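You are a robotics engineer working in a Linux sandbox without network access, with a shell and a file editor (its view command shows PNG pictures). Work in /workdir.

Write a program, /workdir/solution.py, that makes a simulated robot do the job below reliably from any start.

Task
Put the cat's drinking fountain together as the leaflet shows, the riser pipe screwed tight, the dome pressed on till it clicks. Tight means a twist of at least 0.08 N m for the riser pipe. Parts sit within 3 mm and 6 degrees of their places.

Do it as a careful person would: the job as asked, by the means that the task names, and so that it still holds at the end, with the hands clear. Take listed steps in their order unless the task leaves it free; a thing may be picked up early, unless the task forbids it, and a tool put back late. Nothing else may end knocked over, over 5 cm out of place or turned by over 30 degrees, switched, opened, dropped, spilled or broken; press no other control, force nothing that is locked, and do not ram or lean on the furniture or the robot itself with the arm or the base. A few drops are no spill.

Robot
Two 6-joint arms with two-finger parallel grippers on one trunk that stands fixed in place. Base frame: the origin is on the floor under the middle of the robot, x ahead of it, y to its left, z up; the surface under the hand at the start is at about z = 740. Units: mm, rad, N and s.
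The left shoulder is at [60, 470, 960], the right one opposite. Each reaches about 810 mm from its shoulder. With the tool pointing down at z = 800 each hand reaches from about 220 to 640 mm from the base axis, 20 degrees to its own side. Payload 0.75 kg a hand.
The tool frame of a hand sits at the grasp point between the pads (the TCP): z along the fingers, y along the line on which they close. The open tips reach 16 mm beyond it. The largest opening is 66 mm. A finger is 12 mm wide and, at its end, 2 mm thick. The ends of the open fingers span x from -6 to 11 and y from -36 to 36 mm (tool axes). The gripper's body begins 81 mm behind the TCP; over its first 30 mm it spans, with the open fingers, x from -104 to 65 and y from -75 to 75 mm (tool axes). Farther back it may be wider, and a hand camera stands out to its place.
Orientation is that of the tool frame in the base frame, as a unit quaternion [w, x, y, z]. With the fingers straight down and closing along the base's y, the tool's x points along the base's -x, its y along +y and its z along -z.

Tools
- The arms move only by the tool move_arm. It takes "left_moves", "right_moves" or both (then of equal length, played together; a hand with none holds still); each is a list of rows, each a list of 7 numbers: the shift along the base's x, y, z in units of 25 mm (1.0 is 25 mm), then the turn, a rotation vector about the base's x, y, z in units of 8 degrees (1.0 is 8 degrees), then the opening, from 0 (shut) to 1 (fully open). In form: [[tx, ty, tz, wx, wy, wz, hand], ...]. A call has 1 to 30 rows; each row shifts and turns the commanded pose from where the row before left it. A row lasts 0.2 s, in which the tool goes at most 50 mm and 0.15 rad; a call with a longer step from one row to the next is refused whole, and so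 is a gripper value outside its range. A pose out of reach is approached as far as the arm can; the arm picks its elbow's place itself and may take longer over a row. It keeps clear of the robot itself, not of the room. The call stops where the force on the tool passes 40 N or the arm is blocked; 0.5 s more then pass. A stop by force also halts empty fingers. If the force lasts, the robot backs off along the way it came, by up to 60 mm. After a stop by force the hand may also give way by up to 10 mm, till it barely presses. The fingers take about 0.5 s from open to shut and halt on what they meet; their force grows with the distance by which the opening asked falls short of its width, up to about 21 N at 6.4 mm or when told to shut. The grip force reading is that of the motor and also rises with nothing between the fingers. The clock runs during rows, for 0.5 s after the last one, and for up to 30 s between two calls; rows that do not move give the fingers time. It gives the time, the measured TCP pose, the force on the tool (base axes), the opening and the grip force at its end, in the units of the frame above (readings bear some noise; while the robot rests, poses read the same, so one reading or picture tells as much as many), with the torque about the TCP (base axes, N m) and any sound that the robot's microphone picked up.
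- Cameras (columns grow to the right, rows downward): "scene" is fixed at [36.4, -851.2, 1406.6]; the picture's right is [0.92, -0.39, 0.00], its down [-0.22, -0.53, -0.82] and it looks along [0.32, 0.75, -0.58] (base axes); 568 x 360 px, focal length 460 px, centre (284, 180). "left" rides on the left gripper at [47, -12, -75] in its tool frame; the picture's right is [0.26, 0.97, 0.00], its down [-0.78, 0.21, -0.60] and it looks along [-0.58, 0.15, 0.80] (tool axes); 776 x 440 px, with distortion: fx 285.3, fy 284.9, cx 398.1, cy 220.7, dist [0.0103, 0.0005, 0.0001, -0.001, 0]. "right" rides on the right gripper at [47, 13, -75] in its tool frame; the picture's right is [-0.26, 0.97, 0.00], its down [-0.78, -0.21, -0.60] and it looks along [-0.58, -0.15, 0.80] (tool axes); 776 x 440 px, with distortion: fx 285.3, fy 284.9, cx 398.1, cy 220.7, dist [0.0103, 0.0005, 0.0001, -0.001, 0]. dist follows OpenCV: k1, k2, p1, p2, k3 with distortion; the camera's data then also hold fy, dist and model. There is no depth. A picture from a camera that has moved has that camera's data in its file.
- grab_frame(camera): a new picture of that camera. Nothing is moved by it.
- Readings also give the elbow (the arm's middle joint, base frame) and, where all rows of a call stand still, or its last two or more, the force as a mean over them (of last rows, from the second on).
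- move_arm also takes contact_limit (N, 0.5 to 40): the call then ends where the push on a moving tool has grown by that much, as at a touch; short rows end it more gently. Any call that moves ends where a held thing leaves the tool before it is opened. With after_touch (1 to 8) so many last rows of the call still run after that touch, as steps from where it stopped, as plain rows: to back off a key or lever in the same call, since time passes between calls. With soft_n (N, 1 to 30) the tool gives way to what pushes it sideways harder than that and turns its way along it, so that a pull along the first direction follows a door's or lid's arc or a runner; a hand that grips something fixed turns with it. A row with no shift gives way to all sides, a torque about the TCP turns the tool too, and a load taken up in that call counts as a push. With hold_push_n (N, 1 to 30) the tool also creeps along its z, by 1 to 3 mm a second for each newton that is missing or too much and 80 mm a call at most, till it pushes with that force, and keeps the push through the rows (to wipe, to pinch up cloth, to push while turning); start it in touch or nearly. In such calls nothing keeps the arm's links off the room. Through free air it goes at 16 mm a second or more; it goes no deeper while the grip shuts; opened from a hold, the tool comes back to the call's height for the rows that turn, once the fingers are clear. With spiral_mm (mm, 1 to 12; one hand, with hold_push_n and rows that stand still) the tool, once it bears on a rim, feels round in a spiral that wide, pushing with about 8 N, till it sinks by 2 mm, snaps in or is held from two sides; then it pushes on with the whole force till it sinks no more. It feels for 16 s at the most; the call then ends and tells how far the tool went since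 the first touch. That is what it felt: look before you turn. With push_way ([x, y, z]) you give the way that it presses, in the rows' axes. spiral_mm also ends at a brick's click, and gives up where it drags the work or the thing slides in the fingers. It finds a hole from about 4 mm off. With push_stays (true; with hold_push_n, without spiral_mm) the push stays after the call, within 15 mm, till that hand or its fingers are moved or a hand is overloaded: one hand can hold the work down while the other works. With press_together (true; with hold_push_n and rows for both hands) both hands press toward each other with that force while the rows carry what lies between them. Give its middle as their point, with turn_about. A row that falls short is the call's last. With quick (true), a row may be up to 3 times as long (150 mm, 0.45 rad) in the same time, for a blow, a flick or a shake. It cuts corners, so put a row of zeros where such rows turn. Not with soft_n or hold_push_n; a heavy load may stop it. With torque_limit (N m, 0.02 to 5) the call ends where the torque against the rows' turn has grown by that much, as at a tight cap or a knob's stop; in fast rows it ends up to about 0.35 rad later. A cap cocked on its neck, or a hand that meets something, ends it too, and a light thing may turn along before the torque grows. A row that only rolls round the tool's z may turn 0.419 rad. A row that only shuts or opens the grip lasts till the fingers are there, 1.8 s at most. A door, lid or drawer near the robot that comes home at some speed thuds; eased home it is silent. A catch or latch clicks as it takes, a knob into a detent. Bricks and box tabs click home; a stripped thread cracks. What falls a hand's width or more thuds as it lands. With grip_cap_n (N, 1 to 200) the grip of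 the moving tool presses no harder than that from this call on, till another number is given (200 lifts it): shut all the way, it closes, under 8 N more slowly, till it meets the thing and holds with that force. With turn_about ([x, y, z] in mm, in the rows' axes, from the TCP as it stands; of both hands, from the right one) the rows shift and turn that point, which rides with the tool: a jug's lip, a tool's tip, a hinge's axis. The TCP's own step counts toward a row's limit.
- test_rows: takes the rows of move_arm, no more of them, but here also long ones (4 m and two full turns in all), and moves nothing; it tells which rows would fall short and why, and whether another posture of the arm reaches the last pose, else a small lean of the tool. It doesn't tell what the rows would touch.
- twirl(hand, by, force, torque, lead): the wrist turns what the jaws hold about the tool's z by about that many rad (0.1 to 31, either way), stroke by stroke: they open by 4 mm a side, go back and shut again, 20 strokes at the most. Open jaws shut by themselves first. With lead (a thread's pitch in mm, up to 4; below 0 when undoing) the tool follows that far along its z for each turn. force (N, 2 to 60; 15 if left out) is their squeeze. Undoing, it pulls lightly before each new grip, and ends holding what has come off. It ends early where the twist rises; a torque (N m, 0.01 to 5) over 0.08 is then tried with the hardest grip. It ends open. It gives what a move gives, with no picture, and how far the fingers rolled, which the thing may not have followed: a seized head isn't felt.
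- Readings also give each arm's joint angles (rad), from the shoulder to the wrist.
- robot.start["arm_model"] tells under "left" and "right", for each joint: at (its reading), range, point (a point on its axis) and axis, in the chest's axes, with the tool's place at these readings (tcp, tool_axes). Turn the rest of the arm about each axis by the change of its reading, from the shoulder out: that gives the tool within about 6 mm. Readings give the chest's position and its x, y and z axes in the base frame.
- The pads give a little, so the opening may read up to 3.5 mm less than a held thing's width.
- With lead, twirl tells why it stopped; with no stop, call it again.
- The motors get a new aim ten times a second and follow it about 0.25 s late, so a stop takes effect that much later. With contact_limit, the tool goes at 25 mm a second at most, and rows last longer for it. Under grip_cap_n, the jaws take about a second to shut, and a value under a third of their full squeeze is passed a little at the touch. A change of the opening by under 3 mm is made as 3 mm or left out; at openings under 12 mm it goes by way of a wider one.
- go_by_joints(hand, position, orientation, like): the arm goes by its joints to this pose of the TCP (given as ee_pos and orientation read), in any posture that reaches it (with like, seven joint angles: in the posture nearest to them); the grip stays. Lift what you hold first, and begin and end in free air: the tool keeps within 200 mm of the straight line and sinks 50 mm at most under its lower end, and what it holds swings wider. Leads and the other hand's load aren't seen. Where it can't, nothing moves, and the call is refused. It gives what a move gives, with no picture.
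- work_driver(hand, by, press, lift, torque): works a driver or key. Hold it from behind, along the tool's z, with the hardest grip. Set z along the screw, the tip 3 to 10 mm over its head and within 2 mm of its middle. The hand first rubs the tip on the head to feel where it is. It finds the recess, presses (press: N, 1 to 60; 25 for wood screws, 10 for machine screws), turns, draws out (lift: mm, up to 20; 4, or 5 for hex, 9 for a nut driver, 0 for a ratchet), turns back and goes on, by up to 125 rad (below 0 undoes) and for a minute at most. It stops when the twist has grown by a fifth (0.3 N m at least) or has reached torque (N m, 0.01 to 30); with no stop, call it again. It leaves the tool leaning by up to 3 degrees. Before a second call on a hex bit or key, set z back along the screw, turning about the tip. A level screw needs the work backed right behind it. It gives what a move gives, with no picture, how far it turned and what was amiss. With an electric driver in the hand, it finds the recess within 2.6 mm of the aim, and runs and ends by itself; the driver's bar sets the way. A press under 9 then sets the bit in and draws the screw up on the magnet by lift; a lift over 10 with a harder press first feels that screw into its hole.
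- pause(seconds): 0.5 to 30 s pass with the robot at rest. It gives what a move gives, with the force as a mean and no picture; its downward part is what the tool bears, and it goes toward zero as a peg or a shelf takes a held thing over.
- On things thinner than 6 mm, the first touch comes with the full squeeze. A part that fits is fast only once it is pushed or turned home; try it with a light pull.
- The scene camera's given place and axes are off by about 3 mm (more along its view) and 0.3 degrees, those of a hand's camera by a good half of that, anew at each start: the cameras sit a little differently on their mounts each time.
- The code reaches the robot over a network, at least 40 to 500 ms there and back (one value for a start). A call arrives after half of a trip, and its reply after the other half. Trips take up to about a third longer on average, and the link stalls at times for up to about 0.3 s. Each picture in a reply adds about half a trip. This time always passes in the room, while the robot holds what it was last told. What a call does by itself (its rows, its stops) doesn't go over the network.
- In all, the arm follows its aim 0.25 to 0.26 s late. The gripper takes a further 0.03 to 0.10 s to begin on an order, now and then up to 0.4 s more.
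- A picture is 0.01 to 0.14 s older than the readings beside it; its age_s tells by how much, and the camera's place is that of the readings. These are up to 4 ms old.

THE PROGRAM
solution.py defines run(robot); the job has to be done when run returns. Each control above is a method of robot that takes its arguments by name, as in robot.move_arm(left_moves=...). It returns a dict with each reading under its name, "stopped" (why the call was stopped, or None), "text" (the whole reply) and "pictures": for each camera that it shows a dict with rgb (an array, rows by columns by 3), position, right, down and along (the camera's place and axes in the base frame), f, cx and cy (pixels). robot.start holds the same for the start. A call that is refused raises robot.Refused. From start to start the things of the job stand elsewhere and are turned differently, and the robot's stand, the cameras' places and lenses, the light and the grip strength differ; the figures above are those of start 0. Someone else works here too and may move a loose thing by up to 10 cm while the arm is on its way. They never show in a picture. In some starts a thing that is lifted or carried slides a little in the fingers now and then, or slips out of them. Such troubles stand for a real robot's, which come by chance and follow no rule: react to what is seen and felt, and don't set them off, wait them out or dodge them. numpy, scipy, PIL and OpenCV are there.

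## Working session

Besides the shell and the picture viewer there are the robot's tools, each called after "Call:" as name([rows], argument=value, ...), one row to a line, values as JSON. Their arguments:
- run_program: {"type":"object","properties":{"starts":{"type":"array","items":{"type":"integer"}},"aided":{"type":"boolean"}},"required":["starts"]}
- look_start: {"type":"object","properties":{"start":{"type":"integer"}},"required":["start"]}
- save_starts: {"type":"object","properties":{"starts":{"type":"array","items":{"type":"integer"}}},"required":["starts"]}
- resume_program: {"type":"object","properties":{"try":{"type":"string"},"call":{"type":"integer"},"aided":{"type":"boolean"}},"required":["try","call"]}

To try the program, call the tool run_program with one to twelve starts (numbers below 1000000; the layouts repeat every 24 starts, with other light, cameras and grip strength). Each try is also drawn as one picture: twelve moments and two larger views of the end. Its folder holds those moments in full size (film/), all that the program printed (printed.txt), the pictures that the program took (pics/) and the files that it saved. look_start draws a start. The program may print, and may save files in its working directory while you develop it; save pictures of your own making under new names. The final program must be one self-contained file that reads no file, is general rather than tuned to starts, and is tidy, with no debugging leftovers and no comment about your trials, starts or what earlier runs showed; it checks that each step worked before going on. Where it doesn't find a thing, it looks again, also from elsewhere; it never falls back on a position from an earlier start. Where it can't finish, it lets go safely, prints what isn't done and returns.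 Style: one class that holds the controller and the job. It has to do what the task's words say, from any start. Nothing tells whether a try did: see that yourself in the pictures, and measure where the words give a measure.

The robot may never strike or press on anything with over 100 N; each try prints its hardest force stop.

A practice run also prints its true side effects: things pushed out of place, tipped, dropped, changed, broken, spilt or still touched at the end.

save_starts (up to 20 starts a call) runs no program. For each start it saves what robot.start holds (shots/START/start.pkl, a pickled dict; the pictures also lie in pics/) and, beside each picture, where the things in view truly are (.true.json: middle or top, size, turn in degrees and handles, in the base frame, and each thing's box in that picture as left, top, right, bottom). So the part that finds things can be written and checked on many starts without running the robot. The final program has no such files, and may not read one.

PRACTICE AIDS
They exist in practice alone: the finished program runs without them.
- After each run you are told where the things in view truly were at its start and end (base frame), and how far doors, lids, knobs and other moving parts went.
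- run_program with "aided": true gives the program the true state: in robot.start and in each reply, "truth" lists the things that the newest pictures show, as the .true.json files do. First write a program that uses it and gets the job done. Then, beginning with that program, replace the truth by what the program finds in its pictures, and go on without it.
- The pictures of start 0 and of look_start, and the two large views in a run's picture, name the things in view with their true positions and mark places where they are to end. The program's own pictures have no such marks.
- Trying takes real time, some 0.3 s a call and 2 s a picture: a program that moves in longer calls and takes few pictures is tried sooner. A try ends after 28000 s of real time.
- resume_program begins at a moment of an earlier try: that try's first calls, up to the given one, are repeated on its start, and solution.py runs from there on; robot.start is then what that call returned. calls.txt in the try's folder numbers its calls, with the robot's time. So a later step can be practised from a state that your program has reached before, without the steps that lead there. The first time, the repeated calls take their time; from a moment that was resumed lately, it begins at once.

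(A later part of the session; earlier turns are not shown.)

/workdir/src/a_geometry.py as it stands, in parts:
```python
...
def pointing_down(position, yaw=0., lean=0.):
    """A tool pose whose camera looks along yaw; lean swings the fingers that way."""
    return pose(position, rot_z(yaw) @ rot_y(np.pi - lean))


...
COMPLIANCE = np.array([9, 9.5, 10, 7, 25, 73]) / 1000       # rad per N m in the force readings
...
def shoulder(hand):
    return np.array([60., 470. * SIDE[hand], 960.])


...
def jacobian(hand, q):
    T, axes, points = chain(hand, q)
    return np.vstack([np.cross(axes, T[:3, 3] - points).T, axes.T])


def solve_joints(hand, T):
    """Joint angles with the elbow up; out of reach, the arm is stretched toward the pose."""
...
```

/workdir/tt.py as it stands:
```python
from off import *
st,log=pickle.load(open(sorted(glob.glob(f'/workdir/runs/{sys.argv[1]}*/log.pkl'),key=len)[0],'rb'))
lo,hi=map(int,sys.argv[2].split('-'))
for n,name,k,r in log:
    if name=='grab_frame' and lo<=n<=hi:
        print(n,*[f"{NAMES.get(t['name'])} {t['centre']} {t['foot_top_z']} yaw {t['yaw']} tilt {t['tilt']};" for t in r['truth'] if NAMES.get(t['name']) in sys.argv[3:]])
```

```bash
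cd /workdir; OMP_NUM_THREADS=1 python tt.py 043_start85 311-467 filter deck | cut -c1-260 | head -60
```

```text
311 deck [313.0, 11.0, 790.0] [782.0, 799.0] yaw -98.0 tilt 0; filter [504.0, 449.0, 811.0] [803.0, 819.0] yaw -93.0 tilt 1; filter [321.0, 65.0, 794.0] [786.0, 802.0] yaw 81.0 tilt 0;
313 deck [313.0, 11.0, 790.0] [782.0, 799.0] yaw -98.0 tilt 0; filter [308.0, -45.0, 819.0] [811.0, 827.0] yaw -98.0 tilt 1; filter [321.0, 65.0, 794.0] [786.0, 802.0] yaw 81.0 tilt 0;
317 deck [313.0, 11.0, 790.0] [782.0, 799.0] yaw -98.0 tilt 0; filter [311.0, -39.0, 807.0] [794.0, 821.0] yaw -98.0 tilt 9; filter [321.0, 65.0, 794.0] [786.0, 802.0] yaw 81.0 tilt 0;
322 deck [312.0, 10.0, 790.0] [782.0, 799.0] yaw -98.0 tilt 0; filter [305.0, -45.0, 795.0] [786.0, 804.0] yaw -98.0 tilt 2; filter [320.0, 64.0, 794.0] [786.0, 802.0] yaw 82.0 tilt 0;
325 deck [312.0, 12.0, 790.0] [782.0, 799.0] yaw -97.0 tilt 0; filter [302.0, -39.0, 809.0] [796.0, 822.0] yaw -98.0 tilt 8; filter [320.0, 66.0, 794.0] [786.0, 802.0] yaw 82.0 tilt 0;
330 deck [312.0, 12.0, 790.0] [782.0, 799.0] yaw -97.0 tilt 0; filter [309.0, -48.0, 799.0] [790.0, 807.0] yaw -98.0 tilt 1; filter [320.0, 66.0, 794.0] [786.0, 802.0] yaw 82.0 tilt 0;
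333 deck [312.0, 12.0, 790.0] [782.0, 799.0] yaw -97.0 tilt 0; filter [309.0, -41.0, 809.0] [796.0, 822.0] yaw -98.0 tilt 8; filter [320.0, 66.0, 794.0] [786.0, 802.0] yaw 82.0 tilt 0;
338 deck [312.0, 10.0, 790.0] [782.0, 799.0] yaw -98.0 tilt 0; filter [305.0, -45.0, 796.0] [786.0, 805.0] yaw -98.0 tilt 3; filter [319.0, 64.0, 794.0] [786.0, 802.0] yaw 82.0 tilt 0;
341 deck [312.0, 10.0, 790.0] [782.0, 799.0] yaw -98.0 tilt 0; filter [303.0, -39.0, 808.0] [795.0, 821.0] yaw -98.0 tilt 8; filter [319.0, 64.0, 794.0] [786.0, 802.0] yaw 82.0 tilt 0;
346 deck [314.0, 10.0, 790.0] [782.0, 799.0] yaw -98.0 tilt 0; filter [306.0, -45.0, 795.0] [786.0, 804.0] yaw -98.0 tilt 2; filter [321.0, 64.0, 794.0] [786.0, 802.0] yaw 82.0 tilt 0;
349 deck [313.0, 10.0, 790.0] [782.0, 799.0] yaw -98.0 tilt 0; filter [310.0, -42.0, 806.0] [795.0, 818.0] yaw -97.0 tilt 8; filter [321.0, 65.0, 794.0] [786.0, 802.0] yaw 82.0 tilt 0;
354 deck [312.0, 10.0, 790.0] [782.0, 799.0] yaw -98.0 tilt 0; filter [307.0, -46.0, 796.0] [786.0, 806.0] yaw -98.0 tilt 3; filter [320.0, 64.0, 794.0] [786.0, 802.0] yaw 82.0 tilt 0;
357 deck [312.0, 10.0, 790.0] [782.0, 799.0] yaw -98.0 tilt 0; filter [302.0, -41.0, 808.0] [796.0, 821.0] yaw -98.0 tilt 8; filter [320.0, 64.0, 794.0] [786.0, 802.0] yaw 82.0 tilt 0;
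362 deck [314.0, 9.0, 790.0] [782.0, 799.0] yaw -98.0 tilt 0; filter [307.0, -46.0, 795.0] [787.0, 803.0] yaw -98.0 tilt 1; filter [321.0, 64.0, 794.0] [786.0, 802.0] yaw 82.0 tilt 0;
366 deck [312.0, 10.0, 790.0] [782.0, 799.0] yaw -98.0 tilt 0; filter [502.0, 447.0, 769.0] [761.0, 777.0] yaw -93.0 tilt 0; filter [320.0, 64.0, 794.0] [786.0, 802.0] yaw 82.0 tilt 0;
371 deck [312.0, 10.0, 790.0] [782.0, 799.0] yaw -98.0 tilt 0; filter [502.0, 447.0, 751.0] [744.0, 759.0] yaw -93.0 tilt 0; filter [320.0, 64.0, 794.0] [786.0, 802.0] yaw 82.0 tilt 0;
373 deck [312.0, 10.0, 790.0] [782.0, 799.0] yaw -98.0 tilt 0; filter [502.0, 447.0, 751.0] [744.0, 759.0] yaw -93.0 tilt 0; filter [320.0, 64.0, 794.0] [786.0, 802.0] yaw 82.0 tilt 0;
375 deck [312.0, 10.0, 790.0] [782.0, 799.0] yaw -98.0 tilt 0; filter [502.0, 447.0, 751.0] [744.0, 759.0] yaw -93.0 tilt 0; filter [320.0, 64.0, 794.0] [786.0, 802.0] yaw 82.0 tilt 0;
382 deck [312.0, 10.0, 790.0] [782.0, 799.0] yaw -98.0 tilt 0; filter [502.0, 446.0, 807.0] [799.0, 814.0] yaw -93.0 tilt 0; filter [320.0, 64.0, 794.0] [786.0, 802.0] yaw 82.0 tilt 0;
384 deck [312.0, 10.0, 790.0] [782.0, 799.0] yaw -98.0 tilt 0; filter [306.0, -45.0, 816.0] [808.0, 824.0] yaw -98.0 tilt 1; filter [320.0, 64.0, 794.0] [786.0, 802.0] yaw 82.0 tilt 0;
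387 deck [312.0, 10.0, 790.0] [782.0, 799.0] yaw -98.0 tilt 0; filter [311.0, -41.0, 807.0] [794.0, 821.0] yaw -97.0 tilt 9; filter [320.0, 64.0, 794.0] [786.0, 802.0] yaw 82.0 tilt 0;
392 deck [312.0, 10.0, 790.0] [782.0, 799.0] yaw -98.0 tilt 0; filter [306.0, -46.0, 796.0] [786.0, 805.0] yaw -98.0 tilt 3; filter [320.0, 64.0, 794.0] [786.0, 802.0] yaw 82.0 tilt 0;
395 deck [312.0, 10.0, 790.0] [782.0, 799.0] yaw -98.0 tilt 0; filter [302.0, -42.0, 808.0] [796.0, 821.0] yaw -98.0 tilt 8; filter [320.0, 64.0, 794.0] [786.0, 802.0] yaw 82.0 tilt 0;
400 deck [313.0, 9.0, 790.0] [782.0, 799.0] yaw -98.0 tilt 0; filter [309.0, -51.0, 799.0] [790.0, 807.0] yaw -98.0 tilt 1; filter [320.0, 64.0, 794.0] [786.0, 802.0] yaw 82.0 tilt 0;
403 deck [313.0, 9.0, 790.0] [782.0, 799.0] yaw -98.0 tilt 0; filter [310.0, -41.0, 808.0] [795.0, 821.0] yaw -98.0 tilt 8; filter [320.0, 64.0, 794.0] [786.0, 802.0] yaw 82.0 tilt 0;
408 deck [313.0, 9.0, 790.0] [782.0, 799.0] yaw -98.0 tilt 0; filter [309.0, -46.0, 796.0] [786.0, 806.0] yaw -98.0 tilt 3; filter [320.0, 64.0, 794.0] [786.0, 802.0] yaw 82.0 tilt 0;
413 deck [313.0, 9.0, 790.0] [782.0, 799.0] yaw -98.0 tilt 0; filter [303.0, -42.0, 807.0] [795.0, 820.0] yaw -98.0 tilt 8; filter [320.0, 64.0, 794.0] [786.0, 802.0] yaw 82.0 tilt 0;
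418 deck [313.0, 9.0, 790.0] [782.0, 799.0] yaw -98.0 tilt 0; filter [309.0, -50.0, 798.0] [791.0, 806.0] yaw -98.0 tilt 1; filter [320.0, 64.0, 794.0] [786.0, 802.0] yaw 82.0 tilt 0;
422 deck [313.0, 9.0, 790.0] [782.0, 799.0] yaw -98.0 tilt 0; filter [310.0, -42.0, 808.0] [795.0, 822.0] yaw -97.0 tilt 9; filter [320.0, 64.0, 794.0] [786.0, 802.0] yaw 82.0 tilt 0;
427 deck [313.0, 9.0, 790.0] [782.0, 799.0] yaw -98.0 tilt 0; filter [307.0, -46.0, 796.0] [786.0, 806.0] yaw -98.0 tilt 3; filter [320.0, 64.0, 794.0] [786.0, 802.0] yaw 82.0 tilt 0;
430 deck [313.0, 9.0, 790.0] [782.0, 799.0] yaw -98.0 tilt 0; filter [303.0, -42.0, 809.0] [797.0, 822.0] yaw -98.0 tilt 8; filter [320.0, 64.0, 794.0] [786.0, 802.0] yaw 82.0 tilt 0;
435 deck [313.0, 9.0, 790.0] [782.0, 799.0] yaw -98.0 tilt 0; filter [308.0, -51.0, 799.0] [791.0, 806.0] yaw -98.0 tilt 1; filter [320.0, 64.0, 794.0] [786.0, 802.0] yaw 82.0 tilt 0;
438 deck [313.0, 9.0, 790.0] [782.0, 799.0] yaw -98.0 tilt 0; filter [502.0, 445.0, 771.0] [763.0, 779.0] yaw -93.0 tilt 1; filter [320.0, 64.0, 794.0] [786.0, 802.0] yaw 82.0 tilt 0;
443 deck [313.0, 9.0, 790.0] [782.0, 799.0] yaw -98.0 tilt 0; filter [503.0, 445.0, 751.0] [744.0, 759.0] yaw -94.0 tilt 0; filter [320.0, 64.0, 794.0] [786.0, 802.0] yaw 82.0 tilt 0;
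445 deck [313.0, 9.0, 790.0] [782.0, 799.0] yaw -98.0 tilt 0; filter [503.0, 445.0, 751.0] [744.0, 759.0] yaw -94.0 tilt 0; filter [320.0, 64.0, 794.0] [786.0, 802.0] yaw 82.0 tilt 0;
447 deck [313.0, 9.0, 790.0] [782.0, 799.0] yaw -98.0 tilt 0; filter [503.0, 445.0, 751.0] [744.0, 759.0] yaw -94.0 tilt 0; filter [320.0, 64.0, 794.0] [786.0, 802.0] yaw 82.0 tilt 0;
452 deck [313.0, 9.0, 790.0] [782.0, 799.0] yaw -98.0 tilt 0; filter [502.0, 444.0, 809.0] [801.0, 816.0] yaw -93.0 tilt 0; filter [320.0, 64.0, 794.0] [786.0, 802.0] yaw 82.0 tilt 0;
454 deck [313.0, 9.0, 790.0] [782.0, 799.0] yaw -98.0 tilt 0; filter [306.0, -45.0, 819.0] [811.0, 827.0] yaw -97.0 tilt 1; filter [320.0, 64.0, 794.0] [786.0, 802.0] yaw 82.0 tilt 0;
457 deck [313.0, 9.0, 790.0] [782.0, 799.0] yaw -98.0 tilt 0; filter [311.0, -42.0, 809.0] [795.0, 823.0] yaw -97.0 tilt 9; filter [320.0, 64.0, 794.0] [786.0, 802.0] yaw 82.0 tilt 0;
462 deck [313.0, 9.0, 790.0] [782.0, 799.0] yaw -98.0 tilt 0; filter [305.0, -46.0, 794.0] [787.0, 802.0] yaw -98.0 tilt 0; filter [320.0, 64.0, 794.0] [786.0, 802.0] yaw 82.0 tilt 0;
467 deck [313.0, 10.0, 790.0] [782.0, 799.0] yaw -98.0 tilt 0; filter [305.0, -45.0, 794.0] [786.0, 802.0] yaw -98.0 tilt 0; filter [320.0, 64.0, 794.0] [786.0, 802.0] yaw 82.0 tilt 0;
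```

```bash
cd /workdir; cat pg.py; OMP_NUM_THREADS=1 python pg.py filter 038 039 043 | cut -c1-250
```

```text
import sys,glob,re
name=sys.argv[1]
for run in sys.argv[2:]:
  for d in sorted(glob.glob(f'runs/{run}_*')):
    try: L=open(d+'/log.txt').read().split('\n')
    except: continue
    for i,l in enumerate(L):
        if l.strip().startswith('tuck '+name):
            seg=[]
            for m in L[i+1:i+16]:
                seg.append(m)
                if 'off seat' in m: break
            mv=[re.search(r'miss \[([^\]]*)\]',m).group(1).split()[:3] for m in seg if ' miss ' in m][-4:]
            off=re.search(r'\[([^\]]*)\]',seg[-1]).group(1).split()[:5] if 'off seat' in seg[-1] else None
            print(d[5:],l.split()[-1],' | '.join(' '.join(f'{float(x):4.1f}' for x in m) for m in mv),'=>',' '.join(off or []))
038_start38 0 -1.4  1.5 -0.8 | -1.4  1.5 -1.6 | -1.9  1.8  0.9 | -0.5  0.1  3.3 => -1. 0.3 0.4 0.1 0.6
038_start38 0 -0.1 -0.1  0.2 | -0.9 -1.3  1.1 | -1.2 -2.2  1.1 | -0.9 -1.8  3.5 => -0.6 -1.9 0.8 0.1 -0.9
038_start48 0 -0.1 -0.2 -1.0 | -0.4  2.2 -1.4 | -1.0  2.7  0.4 |  0.2  0.2  2.9 => -1.1 0.4 0.3 0.2 0.7
038_start48 0 -0.7  1.4  0.4 | -2.1 -0.1  0.4 | -2.8 -0.4  1.6 | -2.0 -0.6  4.0 => -2.3 -0.9 1.7 -0.3 -0.7
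038_start49 0  0.2 -0.8  1.2 | -0.8  1.5 -0.3 | -1.3  1.6  0.8 |  0.3 -0.8  3.6 => -0. -0.2 0.4 0.4 -0.2
038_start49 0  0.5 -0.7  2.0 |  1.1  1.0 -0.2 |  1.6  2.2  1.8 |  1.7  0.6  4.0 => 0.9 -0.1 1. -0.3 -0.4
038_start50 0 -0.3  0.0 -0.4 | -1.1  1.0 -0.6 | -1.0  0.8  0.6 | -0.7 -0.2  3.0 => -0.1 -0. 0.4 -0.5 -0.
038_start50 0  0.1  2.1 -0.4 |  2.2  0.5  1.6 |  2.4  1.2  2.0 |  2.6  1.1  3.8 => 2.6 0.8 1.1 -0.6 0.1
038_start51 0 -0.7  0.1  0.6 | -0.8 -1.4  2.8 | -1.5 -1.6  2.2 | -1.2 -1.6  3.9 => -0.5 -1.1 1.3 -0.1 -0.8
038_start51 0 -1.0 -0.7 -0.4 | -0.6  0.9 -0.6 | -1.0  1.1 -0.3 |  0.0  0.4  2.4 => -0.2 0.4 -0. 0.1 0.2
038_start52 0  0.1 -0.7 -0.4 | -0.7  1.7 -0.6 | -1.3  2.1 -0.1 | -0.0 -0.2  2.4 => 0.2 -0.5 0.1 -0.2 -0.5
038_start52 0  1.3  0.7 -0.6 |  1.9  1.0 -0.7 |  2.7  1.6  1.1 |  2.6  0.2  3.1 => 1.2 -0.9 0.3 -0.5 -0.2
038_start53 0  0.5  0.3 -0.4 | -1.7  0.7 -0.3 | -1.6  1.4  1.3 |  0.0 -1.1  3.3 => -0.1 -0.5 0.8 0. 0.3
038_start53 0 -0.0  0.4  0.7 | -2.2 -1.1  1.9 | -2.5 -2.7  2.0 | -1.9 -2.0  4.4 => -0.8 -2.1 2.4 -0.2 -0.9
038_start53 1  0.3 -0.1 -0.3 |  1.1 -2.2  3.5 |  4.4 -4.3  5.9 |  4.2 -3.8  7.9 => 3.8 -4.5 6. -1.3 -0.2
038_start53 2 -0.1  1.1  0.8 | -1.9 -1.5  1.6 | -1.8 -2.0  1.9 | -1.5 -1.9  4.3 => -0.8 -2.1 1.6 -0.1 -0.4
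038_start54 0  1.0 -1.0  1.9 | -1.2  1.2 -1.1 | -1.3  2.3  1.3 |  0.5 -0.5  3.8 => 0.1 -0.2 1. -0.1 -0.2
038_start54 0 -0.6  1.1  0.2 |  1.0  0.9  0.3 |  1.6  1.1  1.1 |  1.5  0.5  3.5 => 0.9 -0.8 0.9 -0.6 -0.3
038_start55 0 -1.2  0.3  0.2 | -1.0  1.1 -1.1 | -0.9  1.1  1.4 | -0.7  0.9  4.4 => -1. 1.2 0.9 0.2 1.
038_start55 0 -0.9 -0.0 -0.1 | -1.0 -1.6  1.7 | -1.4 -2.2  1.6 | -1.4 -2.0  3.6 => -1.5 -1.6 0.7 -0.3 -0.7
038_start56 0 -0.0  0.8  0.2 | -1.1  1.9 -0.1 | -1.1  2.6  0.7 |  0.4  0.4  3.6 => 0.2 -0.2 0.2 -0.1 -0.
038_start56 0 -2.2  0.2 -1.2 |  0.9  0.3  1.2 |  1.3  0.5  1.0 |  0.9  0.3  2.8 => 0.4 -0.5 0. -0.4 0.1
038_start57 0 -0.4  1.2 -1.0 | -0.2  2.0 -1.9 | -0.1  2.9  0.3 |  1.1 -0.4  3.1 => 1.5 -0.5 0. 0.1 -0.
038_start57 0 -0.7  2.8 -0.1 | -2.4 -0.1  1.8 | -3.5 -0.6  1.4 | -1.8 -1.1  4.3 => -0.9 -1.1 1.1 -0.2 -0.3
038_start58 0  0.0  1.0 -1.5 | -1.3  1.1 -1.6 | -1.4  1.3 -0.2 |  0.1 -0.2  2.5 => -0.5 -0.3 0. -0.7 0.7
038_start58 0  0.4 -0.3  1.4 | -0.2  0.6 -0.4 | -0.6  1.9  1.2 |  0.7 -0.1  4.2 => 1.2 -0.5 0.9 0.2 -0.1
039_start59 0  0.2 -0.0  0.3 |  0.0  0.3 -0.3 |  0.3  1.3  1.2 |  1.4 -0.4  3.6 => 0.4 0. 1. -0.7 -1.2
039_start59 0  0.4 -0.6  1.3 | -1.3 -1.1  0.2 | -2.2 -1.3  1.0 | -1.6 -1.4  3.6 => -1.5 -1.4 1. -0.4 -0.4
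039_start60 0  0.4 -0.1 -0.8 | -0.5  1.8 -1.1 | -0.3  2.0  0.3 |  0.6  0.3  2.9 => 0. 0.3 0.2 0.2 0.1
039_start60 0 -0.2  0.8  1.0 | -1.9 -1.1  1.4 | -3.1 -0.4  1.6 | -2.1 -1.2  4.4 => -0.9 -1.1 2. -0.6 -0.9
039_start61 0 -1.6 -0.8 -0.4 | -1.7  1.4 -0.8 | -1.8  1.8  0.3 |  0.4 -0.6  3.3 => -0.3 -0.1 0.3 0.1 -0.
039_start61 0  0.4 -0.7  0.8 | -0.6 -2.3  1.6 |  0.0 -2.2  1.9 | -0.3 -2.1  4.3 => 0.5 -1.9 2.5 -0.5 -2.5
039_start61 1  0.1  0.4 -0.2 |  1.6 -0.8  2.9 |  1.6 -1.7  2.7 |  1.0 -1.7  3.8 => 0.5 -1.6 1.4 -0.4 -0.7
039_start62 0 -0.4  0.2 -0.4 | -0.2  1.8 -1.5 | -0.3  2.3  0.8 |  1.0 -0.6  3.3 => 0.3 -0.6 0.5 0. -0.2
039_start62 0  0.6  0.6 -0.5 | -0.4 -0.9 -0.6 | -0.7 -1.4  0.8 | -0.5 -1.4  3.6 => 0.6 -2.1 0.6 -0.2 -0.2
039_start63 0  1.0 -1.2  1.9 | -0.6  0.4  0.1 | -1.1  0.6  1.3 | -0.2 -0.4  4.3 => 0.1 -0.1 1.1 -0.8 -0.4
039_start63 0 -0.5  0.0 -0.0 | -0.7  0.5 -0.6 |  1.4  1.0  1.4 |  1.6  0.4  3.2 => 0.8 -0.1 0.4 -0.4 -0.1
039_start64 0 -1.2  2.7 -1.8 | -1.3  1.8 -2.0 | -2.0  2.5  0.2 | -0.1  0.6  2.7 => -0.9 0.7 -0. 0. 0.6
039_start64 0  1.0 -0.9  1.0 | -0.5 -0.7  0.9 | -0.7 -1.4  1.9 | -0.3 -1.4  4.1 => 0. -1.3 1.3 -0.4 -0.5
039_start65 0 -1.6  1.6 -0.3 | -1.3  1.7 -0.6 | -1.5  2.1  0.1 | -0.0 -0.5  2.7 => -0.1 -0.2 0.2 -0.3 -0.1
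039_start65 0 -1.2 -0.0  1.2 |  1.4  0.7  3.1 |  1.9  0.6  1.3 |  1.7  0.7  3.4 => 1.9 -0. 0.8 -1.4 -0.
039_start66 0  1.1 -0.1  1.3 | -1.1  2.4 -0.7 | -1.5  2.2  1.3 |  0.7 -0.4  3.9 => -0.7 -0.1 1. 0.1 0.1
039_start66 0 -0.7 -0.1  0.7 | -2.7 -0.6  0.7 | -2.6 -1.1  1.5 | -2.2 -1.1  3.9 => -1.5 -1.3 1.3 -0.1 -0.3
039_start67 0 -0.2 -0.5  0.0 | -0.4 -0.6  2.2 | -0.9 -1.0  1.4 | -0.4 -1.0  3.5 => -0.4 -0.8 0.9 -0.2 -0.8
039_start67 0  1.4  0.6  0.1 |  0.6  1.7 -0.2 | -1.0  2.3  0.4 |  0.5 -1.6  3.1 => 0.1 -0.7 0.1 0.1 0.2
039_start68 0  0.2  0.8 -0.1 | -0.7  2.6 -0.8 | -0.7  3.7  0.9 |  0.1  1.4  3.3 => 0.4 1.1 0.6 0.7 -0.1
039_start68 0 -0.2 -0.4  1.0 |  1.6  0.9  1.4 |  2.4  0.6  1.0 |  2.4  0.5  3.9 => 2.4 0.6 1.1 -0.4 0.2
039_start69 0 -0.3 -0.3  0.4 | -0.0  0.6 -0.4 | -0.1  1.3  0.9 |  0.7 -0.3  3.4 => 0.5 -0.4 1. -0.7 -0.4
039_start69 0  0.7 -0.2 -0.4 |  0.4  0.2 -1.1 | -0.8  0.5  0.5 |  0.2 -0.4  3.3 => 0.7 -0.6 -0. -0.1 -0.4
039_start70 0  1.4 -1.7  1.8 | -0.3  2.2 -0.0 | -0.2  2.4  1.3 |  0.4  0.1  3.9 => 0.1 0.1 0.7 -0.3 -0.1
039_start70 0  1.3 -2.1  2.8 |  0.8 -0.6  2.4 |  2.1  1.0  1.6 |  1.6  0.6  3.6 => 1.7 -0.2 0.7 -1.1 -0.1
043_start74 0 -0.7 -1.7 -0.2 | -1.5  1.1 -0.8 | -1.2  0.8  0.3 |  0.0 -0.8  2.8 => 0.2 -0.7 -0.1 -0. -0.2
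043_start74 0  0.1 -1.4 -0.5 |  0.9  0.5  0.1 |  1.9  0.8  1.0 |  1.6  0.5  3.2 => 2. 0.1 1. -0.9 0.5
043_start75 0  0.1 -0.0 -0.5 | -0.9  1.5 -0.6 | -1.2  1.9  0.5 |  1.7 -0.8  3.0 => 0.4 -0.5 0.2 0.2 -0.5
043_start75 0  1.4  0.0  1.4 | -2.0  0.7  1.1 | -2.0  0.6  1.7 | -0.2 -1.7  4.3 => -0.6 -1.1 1.5 -0.3 -0.4
043_start76 0 -0.2 -0.5 -0.1 | -1.0  0.9 -0.6 | -1.3  1.4  0.7 | -0.2 -1.1  3.4 => -0.1 0.1 0.8 -0.9 0.1
043_start76 0 -0.4 -0.5  1.6 |  0.9  1.4  0.0 |  1.7  1.4  1.5 |  1.9  0.7  3.5 => 1.6 0.6 0.7 -0.8 0.2
043_start77 0  0.9 -1.4  3.3 | -3.6 -4.1  4.5 | -6.0 -6.1  5.5 | -5.2 -6.0  7.9 => -5.2 -6.6 4.9 -0.4 0.3
043_start77 1 -0.2 -1.0  1.3 |  3.2 -2.8  3.8 |  5.6 -3.5  5.5 |  5.0 -3.0  7.9 => 5.3 -3.1 5.2 -0.8 -0.2
043_start77 2  0.9 -0.3  0.7 | -0.4 -0.8  1.1 | -0.5 -1.4  1.7 |  0.5 -1.3  4.0 => 0.5 -1.3 1.1 -0.4 -0.9
043_start77 0  0.9 -0.9 -0.1 | -0.9  0.2 -0.6 | -1.1  0.7 -0.1 | -0.1 -0.4  2.5 => -0.3 0.3 -0. 0. 0.2
043_start78 0 -1.7  0.8 -0.6 | -1.4  2.1 -0.7 | -1.6  3.1 -0.1 | -0.1  0.9  2.6 => -0.2 0. 0.2 -0.2 -0.5
043_start78 0 -1.0  0.7 -0.2 |  1.7  1.5  0.2 |  2.0  1.7  1.6 |  1.6  1.4  3.8 => 0.8 0.4 0.8 -0.9 -0.3
043_start79 0 -0.2  1.9 -0.6 | -1.4  1.1 -0.9 |  0.1  1.5  0.3 |  0.2  1.1  2.8 => 0. 0.4 0.1 -0. 0.5
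043_start79 0 -0.5  1.3  0.2 | -1.7  0.4  1.0 | -2.6 -0.5  1.1 | -2.5 -0.6  3.6 => -3. -0.3 0.8 -0.2 -0.3
043_start80 0 -1.0 -0.7 -0.2 | -0.9  1.9 -0.6 | -1.0  2.7 -0.4 |  0.1  0.1  2.7 => 0. 0.7 -0.2 -0.1 -0.
043_start80 0 -1.0 -0.2 -0.2 |  1.2  0.7 -0.1 |  2.3  1.2  1.4 |  1.6  0.9  3.4 => 1.7 0.3 0.6 -0.1 -0.1
043_start81 0  1.7 -0.0 -0.3 | -1.0  0.8 -1.1 | -1.8  1.2  0.3 | -0.5 -0.9  2.6 => -1.2 -0.5 -0.2 -0.3 0.1
043_start81 0 -1.3 -0.3  0.7 | -3.1  0.8 -0.8 | -3.9  1.5  0.9 | -3.2 -0.6  3.2 => -2.3 -0.9 0.4 0.3 -0.4
043_start82 0  1.1 -0.1 -0.8 | -0.9  0.2 -1.1 | -1.3  1.0  0.2 |  0.6 -0.6  2.7 => 0.2 -1. -0.5 -0.7 -0.
043_start82 0  2.5 -0.1 -0.9 |  0.2 -1.6 -2.8 |  1.2 -0.9 -0.5 |  0.9 -1.2  2.5 => 1.5 -1.1 -0.1 -0.2 -0.1
043_start83 0 -1.2  0.3 -0.6 | -1.2  0.9 -1.1 | -1.0  1.5  0.8 |  0.9 -1.0  3.1 => 0.4 -0.1 0.6 0. -0.6
043_start83 0  1.0 -1.3  1.6 | -0.1 -0.1 -1.1 | -3.0 -1.0  0.9 | -2.0 -1.9  3.9 => -1.3 -1.1 0.8 0.2 0.5
043_start84 0 -1.1 -0.0 -0.3 | -1.5  1.8 -1.4 | -1.6  3.2  1.5 |  0.4  0.1  3.6 => 0.1 0. 1. 0. 0.7
043_start84 0  0.5  0.9 -0.4 | -1.6 -1.3  1.2 | -2.7 -1.6  0.9 | -2.5 -1.5  3.4 => -2. -1.3 0.2 0.1 -0.3
043_start85 0  1.2 -1.1 -0.3 | -0.7  1.4 -1.6 | -1.4  1.8  0.2 | -0.2  0.1  2.7 => -0.5 -0.1 -0.1 0.3 0.3
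043_start85 0  1.2 -1.1  3.5 | -2.1 -2.0  3.9 | -0.8 -1.9  3.3 | -1.0 -2.0  4.7 => -0.3 -2.1 2.5 -0.8 -1.5
043_start85 1  0.0 -2.0  2.8 |  3.9 -3.0  4.3 |  3.4 -5.1  6.4 |  2.9 -5.4  8.8 => 4.1 -5.3 5.7 -1.6 -0.2
043_start85 2  1.4 -2.4  1.5 | -0.4 -1.9  0.5 | -0.7 -1.9  2.2 | -1.0 -2.0  4.8 => -0.4 -1.9 3.3 -0.9 -2.6
043_start85 3  0.7  0.7  0.9 |  1.2 -1.6  3.2 |  1.3 -1.9  4.1 |  0.8 -2.1  5.0 => 0.1 -2. 2.6 -0.8 -1.5
043_start85 4  0.7 -1.8  0.7 |  1.2 -1.7  1.3 |  0.5 -1.3  2.5 |  0.4 -1.4  5.1 => 1.5 -2.1 3.8 -0.9 -2.7
043_start85 5  0.4 -0.8  0.3 |  1.4 -1.3  2.5 |  1.7 -2.5  4.0 |  1.3 -2.1  5.1 => 0.2 -2.1 2.5 -0.8 -0.1
043_start85 0  1.3 -0.2  0.8 |  0.0 -1.1  1.0 | -0.3 -0.9  2.1 | -0.3 -1.0  4.8 => 0.6 -1.3 2.9 -0.7 -2.4
043_start85 1  0.3 -0.9  0.5 |  1.5 -2.6  4.6 |  2.8 -5.8  6.5 |  3.0 -6.3  8.8 => 3.3 -6.8 6. -1.7 -0.1
043_start85 2  0.5 -2.1  0.8 |  3.8 -1.5  1.2 |  3.3 -1.7  2.8 |  3.2 -1.7  5.6 => 4.2 -1.6 3.2 -0.8 -2.9
043_start85 3  0.5  0.5  0.9 |  3.0 -2.8  3.9 |  2.7 -5.0  6.0 |  2.4 -4.5  8.8 => 3. -5. 6. -1. 0.2
043_start85 4  1.3 -1.0  0.9 |  0.8 -1.3  1.7 |  1.2 -1.3  2.5 |  1.2 -1.3  5.0 => 1.9 -1.3 3.2 -0.7 -2.8
043_start85 5  0.4  0.3  0.0 |  2.3 -3.5  4.2 |  2.3 -5.4  6.4 |  2.4 -5.6  8.9 => 2.6 -6.2 6.1 -1. 0.2
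043_start85 0  1.2 -0.4  0.3 | -1.3 -0.7  0.8 | -1.3 -0.9  2.2 | -1.2 -0.9  4.8 => -0.7 -1. 1.7 -0.7 0.2
```

```bash
cd /workdir; for p in deck dish spacer saucer pump; do echo "== $p"; OMP_NUM_THREADS=1 python pg.py $p 039 043 | awk '{c[$1]++; l[$1]=l[$1] "\n" $0} END{for(k in c) if(c[k]>1) print l[k]; print length(c), "runs"}' | grep -v '^$' | cut -c1-140; done; OMP_NUM_THREADS=1 python tt.py 043_start78 374-481 saucer pipe spacer | cut -c1-230
```

```text
== deck
043_start76 0  0.1 -0.2 -0.7 |  1.8 -2.2  1.3 |  2.2 -2.1  3.5 | -0.2  0.5 -1.1 => -0.2 0.5 70.1 0.1 0.
043_start76 0  0.2 -0.5  0.0 |  0.3  0.8  0.3 |  1.1  0.9 -0.1 |  0.7  0.9  2.2 => 0.5 0.9 73.5 0.4 -0.3
043_start79 0 -0.8  0.6 -4.4 |  2.2 -6.2  5.7 |  3.1 -5.8  5.3 |  1.7 -4.0  9.8 => 1.7 -4.5 81.5 -0.3 0.1
043_start79 1 -0.1  0.8 -2.1 |  2.6  0.0  0.5 |  2.2  1.6 -1.2 |  0.3  0.3 -3.6 => 0.3 0.6 67.8 0.3 -0.
039_start68 0  0.5 -1.8  2.7 |  1.7 -2.9  3.6 |  1.2 -3.9  5.0 |  0.8 -3.6  9.5 => 1.4 -3.7 81.3 0.6 -1.6
039_start68 1  1.0 -0.1 -1.3 |  3.4  1.2  1.1 |  4.7  1.3  2.0 |  0.0 -0.2 -0.9 => 0.2 -0.2 71.1 -0.1 -0.1
24 runs
== dish
043_start74 0  0.8 -0.8  1.0 |  2.3  1.3  3.3 |  3.8  2.7  4.3 |  3.3  2.5  9.5 => 3.2 2.9 62.2 0.8 -0.5
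043_start74 1 -0.3  0.4  0.7 | -1.8  3.8  2.6 | -0.9  3.9  3.5 | -0.6  0.9  1.8 => -0.5 0.8 54.7 0.1 -0.2
24 runs
== spacer
24 runs
== saucer
043_start78 0  0.9  1.4  1.6 |  2.5  3.6  4.3 |  2.0  4.2  5.3 |  1.8  2.8  7.3 => 0.9 1.3 17.1 -6.2 3.3
043_start78 1  0.7  0.5  1.2 |  2.3 -1.1  0.8 |  4.7 -0.2  4.5 |  2.3  2.1  8.7 => 2.1 1.8 18.3 -0.9 1.
043_start78 2 -0.3  0.8 -0.1 |  1.8  2.2  3.0 |  1.9  3.9  5.3 |  1.9  3.2  9.8 => 1.7 3.2 19.3 -0.4 0.2
043_start78 3  0.4  0.5  1.3 |  3.3  0.2  2.9 |  4.2  0.5  4.8 |  2.1  1.7  8.2 => 1.9 1.2 17.8 -3.3 2.4
043_start78 4  0.3  1.0  0.1 |  2.4  4.2  5.5 |  2.0  4.1  5.6 |  2.0  4.1 10.3 => 2.1 4.3 19.8 0.3 -0.2
043_start78 5  0.0 -0.6 -0.3 |  3.4 -0.2  2.2 |  4.2  0.4  4.5 |  2.6  2.3  9.2 => 2.6 2.5 18.8 0.8 -0.6
043_start78 0  0.6 -0.2  0.1 |  1.7  2.9  3.9 |  1.8  2.9  4.8 |  0.1 -0.3 -0.8 => -0.5 -1.3 8.7 -4.6 2.4
24 runs
== pump
24 runs
374 spacer [342.0, -2.0, 833.0] [822.0, 844.0] yaw 147.0 tilt 0; saucer [448.0, -251.0, 753.0] [744.0, 762.0] yaw -90.0 tilt 0; pipe [342.0, -2.0, 826.0] [778.0, 873.0] yaw 122.0 tilt 0;
376 spacer [342.0, -2.0, 833.0] [822.0, 844.0] yaw 147.0 tilt 0; saucer [448.0, -251.0, 753.0] [744.0, 762.0] yaw -90.0 tilt 0; pipe [342.0, -2.0, 826.0] [778.0, 873.0] yaw 122.0 tilt 0;
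378 spacer [342.0, -2.0, 833.0] [822.0, 844.0] yaw 147.0 tilt 0; saucer [448.0, -251.0, 753.0] [744.0, 762.0] yaw -90.0 tilt 0; pipe [342.0, -2.0, 826.0] [778.0, 873.0] yaw 122.0 tilt 0;
383 spacer [342.0, -2.0, 833.0] [822.0, 844.0] yaw 147.0 tilt 0; saucer [450.0, -250.0, 813.0] [804.0, 823.0] yaw -90.0 tilt 1; pipe [342.0, -2.0, 826.0] [778.0, 873.0] yaw 122.0 tilt 0;
385 spacer [342.0, -2.0, 833.0] [822.0, 844.0] yaw 147.0 tilt 0; saucer [343.0, -2.0, 901.0] [892.0, 911.0] yaw -54.0 tilt 0; pipe [342.0, -2.0, 826.0] [778.0, 873.0] yaw 122.0 tilt 0;
387 spacer [342.0, -2.0, 833.0] [822.0, 844.0] yaw 147.0 tilt 0; saucer [342.0, -4.0, 883.0] [872.0, 893.0] yaw -54.0 tilt 2; pipe [342.0, -2.0, 826.0] [778.0, 873.0] yaw 122.0 tilt 0;
389 spacer [342.0, -2.0, 833.0] [822.0, 844.0] yaw 147.0 tilt 0; saucer [343.0, -3.0, 886.0] [876.0, 896.0] yaw -54.0 tilt 1; pipe [342.0, -2.0, 826.0] [778.0, 873.0] yaw 122.0 tilt 0;
391 spacer [342.0, -2.0, 833.0] [822.0, 844.0] yaw 147.0 tilt 0; saucer [343.0, -1.0, 886.0] [877.0, 896.0] yaw -53.0 tilt 0; pipe [342.0, -2.0, 826.0] [778.0, 873.0] yaw 122.0 tilt 0;
393 spacer [342.0, -2.0, 833.0] [822.0, 844.0] yaw 147.0 tilt 0; saucer [343.0, -1.0, 873.0] [863.0, 883.0] yaw -53.0 tilt 1; pipe [342.0, -2.0, 826.0] [778.0, 873.0] yaw 122.0 tilt 0;
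397 spacer [342.0, -2.0, 833.0] [822.0, 844.0] yaw 147.0 tilt 0; saucer [342.0, -3.0, 878.0] [863.0, 893.0] yaw -53.0 tilt 6; pipe [342.0, -2.0, 826.0] [778.0, 873.0] yaw 122.0 tilt 0;
402 spacer [342.0, -1.0, 833.0] [822.0, 844.0] yaw 147.0 tilt 0; saucer [344.0, 1.0, 870.0] [853.0, 886.0] yaw -50.0 tilt 8; pipe [342.0, -2.0, 826.0] [778.0, 873.0] yaw 122.0 tilt 0;
407 spacer [342.0, -1.0, 833.0] [822.0, 844.0] yaw 147.0 tilt 0; saucer [340.0, 1.0, 878.0] [862.0, 894.0] yaw -51.0 tilt 7; pipe [342.0, -2.0, 826.0] [778.0, 873.0] yaw 122.0 tilt 0;
412 spacer [343.0, 0.0, 833.0] [822.0, 844.0] yaw 148.0 tilt 0; saucer [345.0, 1.0, 871.0] [860.0, 882.0] yaw -51.0 tilt 2; pipe [343.0, 0.0, 826.0] [778.0, 873.0] yaw 122.0 tilt 1;
415 spacer [343.0, -1.0, 833.0] [822.0, 844.0] yaw 148.0 tilt 0; saucer [342.0, -3.0, 879.0] [863.0, 894.0] yaw -50.0 tilt 6; pipe [343.0, -1.0, 826.0] [778.0, 873.0] yaw 122.0 tilt 0;
420 spacer [343.0, 0.0, 833.0] [822.0, 844.0] yaw 148.0 tilt 0; saucer [344.0, 3.0, 872.0] [862.0, 882.0] yaw -51.0 tilt 1; pipe [343.0, 0.0, 826.0] [778.0, 873.0] yaw 122.0 tilt 0;
423 spacer [343.0, -1.0, 833.0] [822.0, 844.0] yaw 148.0 tilt 0; saucer [340.0, 1.0, 878.0] [863.0, 894.0] yaw -52.0 tilt 7; pipe [342.0, -1.0, 826.0] [778.0, 873.0] yaw 122.0 tilt 0;
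428 spacer [343.0, 0.0, 833.0] [822.0, 844.0] yaw 148.0 tilt 0; saucer [345.0, 1.0, 870.0] [857.0, 884.0] yaw -51.0 tilt 5; pipe [342.0, -1.0, 826.0] [778.0, 873.0] yaw 122.0 tilt 0;
431 spacer [343.0, 0.0, 833.0] [822.0, 844.0] yaw 148.0 tilt 0; saucer [343.0, -2.0, 878.0] [863.0, 893.0] yaw -51.0 tilt 6; pipe [342.0, -1.0, 826.0] [778.0, 873.0] yaw 122.0 tilt 0;
436 spacer [343.0, 0.0, 833.0] [822.0, 844.0] yaw 148.0 tilt 0; saucer [345.0, 4.0, 872.0] [863.0, 882.0] yaw -52.0 tilt 0; pipe [343.0, 0.0, 826.0] [778.0, 873.0] yaw 122.0 tilt 1;
440 spacer [343.0, 0.0, 833.0] [822.0, 844.0] yaw 148.0 tilt 0; saucer [340.0, 0.0, 876.0] [861.0, 892.0] yaw -52.0 tilt 7; pipe [342.0, 0.0, 826.0] [778.0, 874.0] yaw 122.0 tilt 1;
445 spacer [344.0, 0.0, 833.0] [822.0, 844.0] yaw 149.0 tilt 0; saucer [345.0, 2.0, 871.0] [862.0, 881.0] yaw -52.0 tilt 0; pipe [343.0, 0.0, 826.0] [778.0, 874.0] yaw 122.0 tilt 1;
448 spacer [343.0, -1.0, 833.0] [822.0, 844.0] yaw 150.0 tilt 0; saucer [445.0, -251.0, 772.0] [762.0, 782.0] yaw -88.0 tilt 1; pipe [343.0, -1.0, 826.0] [778.0, 873.0] yaw 122.0 tilt 0;
453 spacer [343.0, -1.0, 833.0] [822.0, 844.0] yaw 150.0 tilt 0; saucer [450.0, -251.0, 753.0] [744.0, 762.0] yaw -88.0 tilt 0; pipe [343.0, -1.0, 826.0] [778.0, 873.0] yaw 122.0 tilt 0;
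455 spacer [343.0, -1.0, 833.0] [822.0, 844.0] yaw 150.0 tilt 0; saucer [450.0, -251.0, 753.0] [744.0, 762.0] yaw -88.0 tilt 0; pipe [343.0, -1.0, 826.0] [778.0, 873.0] yaw 122.0 tilt 0;
457 spacer [343.0, -1.0, 833.0] [822.0, 844.0] yaw 150.0 tilt 0; saucer [450.0, -251.0, 753.0] [744.0, 762.0] yaw -88.0 tilt 0; pipe [343.0, -1.0, 826.0] [778.0, 873.0] yaw 122.0 tilt 0;
462 spacer [343.0, -1.0, 833.0] [822.0, 844.0] yaw 150.0 tilt 0; saucer [452.0, -250.0, 813.0] [803.0, 822.0] yaw -88.0 tilt 1; pipe [343.0, -1.0, 826.0] [778.0, 873.0] yaw 122.0 tilt 0;
464 spacer [343.0, -1.0, 833.0] [822.0, 844.0] yaw 150.0 tilt 0; saucer [343.0, -1.0, 901.0] [891.0, 911.0] yaw -53.0 tilt 1; pipe [343.0, -1.0, 826.0] [778.0, 873.0] yaw 122.0 tilt 0;
466 spacer [343.0, -1.0, 833.0] [822.0, 844.0] yaw 150.0 tilt 0; saucer [344.0, -1.0, 886.0] [875.0, 896.0] yaw -53.0 tilt 1; pipe [343.0, -1.0, 826.0] [778.0, 873.0] yaw 122.0 tilt 0;
468 spacer [343.0, -1.0, 833.0] [822.0, 844.0] yaw 150.0 tilt 0; saucer [343.0, -1.0, 873.0] [863.0, 883.0] yaw -53.0 tilt 1; pipe [343.0, -1.0, 826.0] [778.0, 873.0] yaw 122.0 tilt 0;
471 spacer [343.0, -1.0, 833.0] [822.0, 844.0] yaw 150.0 tilt 0; saucer [343.0, -3.0, 878.0] [863.0, 893.0] yaw -52.0 tilt 6; pipe [343.0, -1.0, 826.0] [778.0, 873.0] yaw 122.0 tilt 0;
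476 spacer [343.0, -1.0, 833.0] [822.0, 844.0] yaw 150.0 tilt 0; saucer [342.0, -1.0, 861.0] [846.0, 876.0] yaw -51.0 tilt 6; pipe [343.0, -1.0, 826.0] [778.0, 873.0] yaw 122.0 tilt 0;
481 spacer [343.0, -1.0, 833.0] [822.0, 844.0] yaw 150.0 tilt 0; saucer [343.0, -1.0, 853.0] [844.0, 862.0] yaw -52.0 tilt 0; pipe [343.0, -1.0, 826.0] [778.0, 873.0] yaw 122.0 tilt 0;
```

```bash
cd /workdir; cat > t25.py <<'E'
from off import *
np.set_printoptions(precision=2,suppress=True)
for hand,p in (('right',(343,-1,885)),('left',(285,-45,815)),('left',(320,64,815)),('left',(320,0,780))):
    T=pointing_down(p,0,0); q=solve_joints(hand,T); J=jacobian(hand,q)[:3]
    C=(J*COMPLIANCE)@J.T/1000
    r=np.r_[(np.array(p)-shoulder(hand))[:2],0]; r/=np.linalg.norm(r); B=np.array([r,np.cross([0,0,1],r),[0,0,1]])
    Cb=B@C@B.T; print(hand,p,q); print(Cb); print(np.linalg.inv(Cb))
E
OMP_NUM_THREADS=1 python t25.py; OMP_NUM_THREADS=1 python pg.py saucer 043 | cut -c1-140;  OMP_NUM_THREADS=1 python pg.py deck 043 | cut -c1-140; OMP_NUM_THREADS=1 python pg.py pump 043 | cut -c1-140
```

```text
right (343, -1, 885) [ 1.03  0.77  0.96 -0.    1.41  1.03]
[[ 1.67 -0.    1.13]
 [-0.    2.97 -0.  ]
 [ 1.13 -0.    3.73]]
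[[ 0.75  0.   -0.23]
 [ 0.    0.34 -0.  ]
 [-0.23 -0.    0.34]]
left (285, -45, 815) [-1.16  0.91  0.94  0.    1.29 -1.16]
[[ 1.99  0.    1.59]
 [ 0.    3.1  -0.  ]
 [ 1.59 -0.    3.83]]
[[ 0.75 -0.   -0.31]
 [-0.    0.32  0.  ]
 [-0.31  0.    0.39]]
left (320, 64, 815) [-1.    0.63  1.48  0.    1.03 -1.  ]
[[ 2.44 -0.    1.57]
 [ 0.    2.3  -0.  ]
 [ 1.57 -0.    2.87]]
[[ 0.63  0.   -0.35]
 [-0.    0.44  0.  ]
 [-0.35 -0.    0.54]]
left (320, 0, 780) [-1.07  0.86  1.16  0.    1.12 -1.07]
[[ 2.39 -0.    1.81]
 [-0.    2.82  0.  ]
 [ 1.81  0.    3.47]]
[[ 0.69  0.   -0.36]
 [ 0.    0.35 -0.  ]
 [-0.36 -0.    0.48]]
043_start74 0  1.1  0.1 -0.4 |  1.6  2.3  1.0 |  1.8  2.8  1.7 |  0.2  0.6 -0.1 => -0.6 -0.1 9.2 -1. 0.4
043_start75 0  0.6 -0.6  1.3 |  1.8  1.4  1.8 |  1.4  3.0  2.7 |  0.9  0.1  0.2 => 0.5 -0.1 9.8 0. 0.1
043_start76 0 -0.8  0.1  0.5 |  0.5  2.4  2.7 |  0.9  2.8  3.9 | -0.1  0.3 -0.7 => -0.5 -0.8 9.7 -5.9 2.3
043_start77 0  0.8  0.1  1.0 |  1.7  2.8  2.7 |  1.3  3.3  4.9 | -1.5 -1.8 -1.6 => -1.4 -1.8 7.9 -3.9 1.9
043_start78 0  0.9  1.4  1.6 |  2.5  3.6  4.3 |  2.0  4.2  5.3 |  1.8  2.8  7.3 => 0.9 1.3 17.1 -6.2 3.3
043_start78 1  0.7  0.5  1.2 |  2.3 -1.1  0.8 |  4.7 -0.2  4.5 |  2.3  2.1  8.7 => 2.1 1.8 18.3 -0.9 1.
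043_start78 2 -0.3  0.8 -0.1 |  1.8  2.2  3.0 |  1.9  3.9  5.3 |  1.9  3.2  9.8 => 1.7 3.2 19.3 -0.4 0.2
043_start78 3  0.4  0.5  1.3 |  3.3  0.2  2.9 |  4.2  0.5  4.8 |  2.1  1.7  8.2 => 1.9 1.2 17.8 -3.3 2.4
043_start78 4  0.3  1.0  0.1 |  2.4  4.2  5.5 |  2.0  4.1  5.6 |  2.0  4.1 10.3 => 2.1 4.3 19.8 0.3 -0.2
043_start78 5  0.0 -0.6 -0.3 |  3.4 -0.2  2.2 |  4.2  0.4  4.5 |  2.6  2.3  9.2 => 2.6 2.5 18.8 0.8 -0.6
043_start78 0  0.6 -0.2  0.1 |  1.7  2.9  3.9 |  1.8  2.9  4.8 |  0.1 -0.3 -0.8 => -0.5 -1.3 8.7 -4.6 2.4
043_start79 0 -0.2  0.2 -1.0 |  1.8  2.4  3.3 |  1.2  2.3  3.4 |  0.2 -0.2  1.0 => 0. -0.6 10.1 -0.2 0.3
043_start80 0 -0.3 -0.9  1.3 |  1.9  2.5  3.2 |  1.7  3.6  3.2 | -0.7 -0.8 -0.5 => -1.1 -1.8 8.5 0.3 -0.
043_start81 0 -0.5 -0.4  0.9 | -0.9  2.1  2.1 | -0.3  2.4  2.3 | -0.2 -0.6 -0.2 => -0.5 -1.2 9.4 -0.8 0.4
043_start82 0  0.0  0.6  0.4 |  1.3  3.2  1.9 |  0.5  2.5  0.9 | -0.4  0.5 -0.1 => -0.8 0.2 9.4 0.1 0.2
043_start83 0  1.1 -0.0  1.0 |  1.8  1.6  0.9 |  2.0  2.1  0.1 |  0.4 -0.7 -2.7 => 0.1 -1. 6.6 -0.1 0.
043_start84 0  0.3 -0.4  1.3 |  1.4  3.5  3.6 |  0.9  3.3  3.4 | -0.0 -0.3 -0.5 => -0.4 -1. 8.6 -0.3 0.2
043_start85 0 -0.4 -0.4  1.0 |  1.0  3.3  4.6 |  3.1  2.6  5.5 |  2.1  1.3  2.4 => 1.5 -0.1 12.6 -6.2 2.8
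043_start74 0 -0.3 -0.9 -0.1 |  2.9 -3.0  2.8 |  3.9 -2.9  2.6 | -0.4  1.0 -2.1 => -0.6 1.2 69.8 0.1 0.2
043_start75 0  0.5  0.1 -0.4 |  1.6 -1.3  0.8 |  2.6 -1.4  0.9 | -0.9  0.9 -2.2 => -0.8 0.9 69.3 0.3 0.
043_start76 0  0.1 -0.2 -0.7 |  1.8 -2.2  1.3 |  2.2 -2.1  3.5 | -0.2  0.5 -1.1 => -0.2 0.5 70.1 0.1 0.
043_start76 0  0.2 -0.5  0.0 |  0.3  0.8  0.3 |  1.1  0.9 -0.1 |  0.7  0.9  2.2 => 0.5 0.9 73.5 0.4 -0.3
043_start77 0  0.2  0.7 -2.5 |  0.8 -2.6  1.6 | -0.0 -2.4  0.5 | -1.0 -0.5 -0.2 => -0.7 -0.2 71.4 -0.1 -0.2
043_start78 0 -0.5 -1.6  3.1 |  0.8 -1.0 -0.3 |  1.5 -1.6  1.5 | -0.6 -0.7 -0.5 => -0.4 -1. 71. -0.3 -0.1
043_start79 0 -0.8  0.6 -4.4 |  2.2 -6.2  5.7 |  3.1 -5.8  5.3 |  1.7 -4.0  9.8 => 1.7 -4.5 81.5 -0.3 0.1
043_start79 1 -0.1  0.8 -2.1 |  2.6  0.0  0.5 |  2.2  1.6 -1.2 |  0.3  0.3 -3.6 => 0.3 0.6 67.8 0.3 -0.
043_start80 0 -0.2  0.6 -1.7 |  1.2 -1.3  0.9 |  0.7 -2.6  0.8 | -0.4 -0.3 -0.7 => -0.2 -0. 70.3 0.1 -0.2
043_start81 0  0.5  0.7 -0.1 |  1.2  1.1 -0.1 |  1.8  0.6 -0.0 |  0.9  1.0  0.3 => 0.7 0.8 72. -0.1 -0.2
043_start82 0 -1.0  0.5 -2.3 |  1.0 -1.2  0.3 |  1.0 -0.9  0.8 | -0.4  0.3  0.6 => -0.5 -0.2 72.4 -0.1 0.1
043_start83 0  0.0  0.4  1.9 |  0.5 -1.6  3.5 | -0.1 -3.5  3.7 |  1.0 -0.0  0.8 => 1. 0.1 72.6 0.1 -0.2
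043_start84 0 -0.2 -0.8 -0.1 |  2.3 -2.8  3.4 |  1.6 -4.9  3.6 | -0.9  0.3 -1.4 => -0.6 0.5 69.8 0.1 0.2
043_start85 0  0.5  0.1 -1.0 |  1.0 -1.9 -0.1 |  0.4 -2.0  0.9 | -1.1  1.2 -0.7 => -1.2 1.5 70.7 -0.1 0.
043_start74 0  1.7 -2.3  2.7 | -0.1  0.6 -1.5 | -0.1  1.4 -0.0 |  0.6  0.2  2.1 => 1.5 -0.4 1. -0.5 -2.2
043_start75 0  1.0 -1.2  1.2 |  0.5  0.7 -0.5 | -0.4  0.8 -0.3 |  0.6 -0.0  2.4 => 0.9 -0.3 1.3 -0.2 -0.1
043_start76 0  0.7 -1.1  2.1 | -0.5  0.7 -1.1 | -0.7  0.8  0.6 |  0.5 -0.4  1.9 => -0. -0.7 1.9 0.2 0.2
043_start77 0  1.9 -0.5  1.7 |  0.5  0.4 -0.3 | -0.7  1.7  0.1 |  0.6  0.6  2.4 => 1.2 -0.8 1.3 -0.3 -0.1
043_start78 0  0.4  1.0  0.1 | -0.3  0.1 -1.4 | -0.4  1.0  0.3 |  0.1  0.1  1.5 => 1.8 0.3 1. -0. -3.2
043_start79 0  0.5 -0.9  1.4 |  0.2 -0.2 -0.8 | -0.0  1.0 -1.3 |  0.4  0.7  2.0 => 0.3 -0.3 1.1 -0.7 0.5
043_start80 0 -0.6  0.5  1.3 | -0.3  0.3 -0.8 | -0.8  0.9  0.6 | -0.3 -0.7  2.9 => 0.7 -0.5 1.4 -0.2 -0.6
043_start81 0  0.4  0.4  0.7 |  0.5  0.5 -0.5 | -0.5  0.6 -0.2 | -0.1  0.6  1.5 => -0.2 0.1 0.9 -0.3 -0.2
043_start82 0 -1.3  0.8  0.8 |  0.1  0.5 -0.2 | -0.0  1.3 -0.0 | -0.0  1.2  1.3 => 0. 1. 1.1 -0.7 -0.5
043_start83 0  0.8  1.3  0.6 |  0.1  0.1  0.6 |  0.1  1.1 -0.5 |  0.5 -0.4  1.7 => -0.3 -1.9 1.6 -2.4 1.5
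043_start84 0  2.0 -0.5  0.9 |  0.5 -0.3 -0.6 |  0.0  0.7  0.8 |  0.9 -0.6  2.3 => 0.7 -0.9 2.4 -0. -0.2
043_start85 0  0.7  0.3  1.3 | -0.3  0.4  1.5 | -0.5  0.8  0.3 | -0.2  0.3  2.3 => 0.2 -0. 1.2 -0.4 -0.1
```

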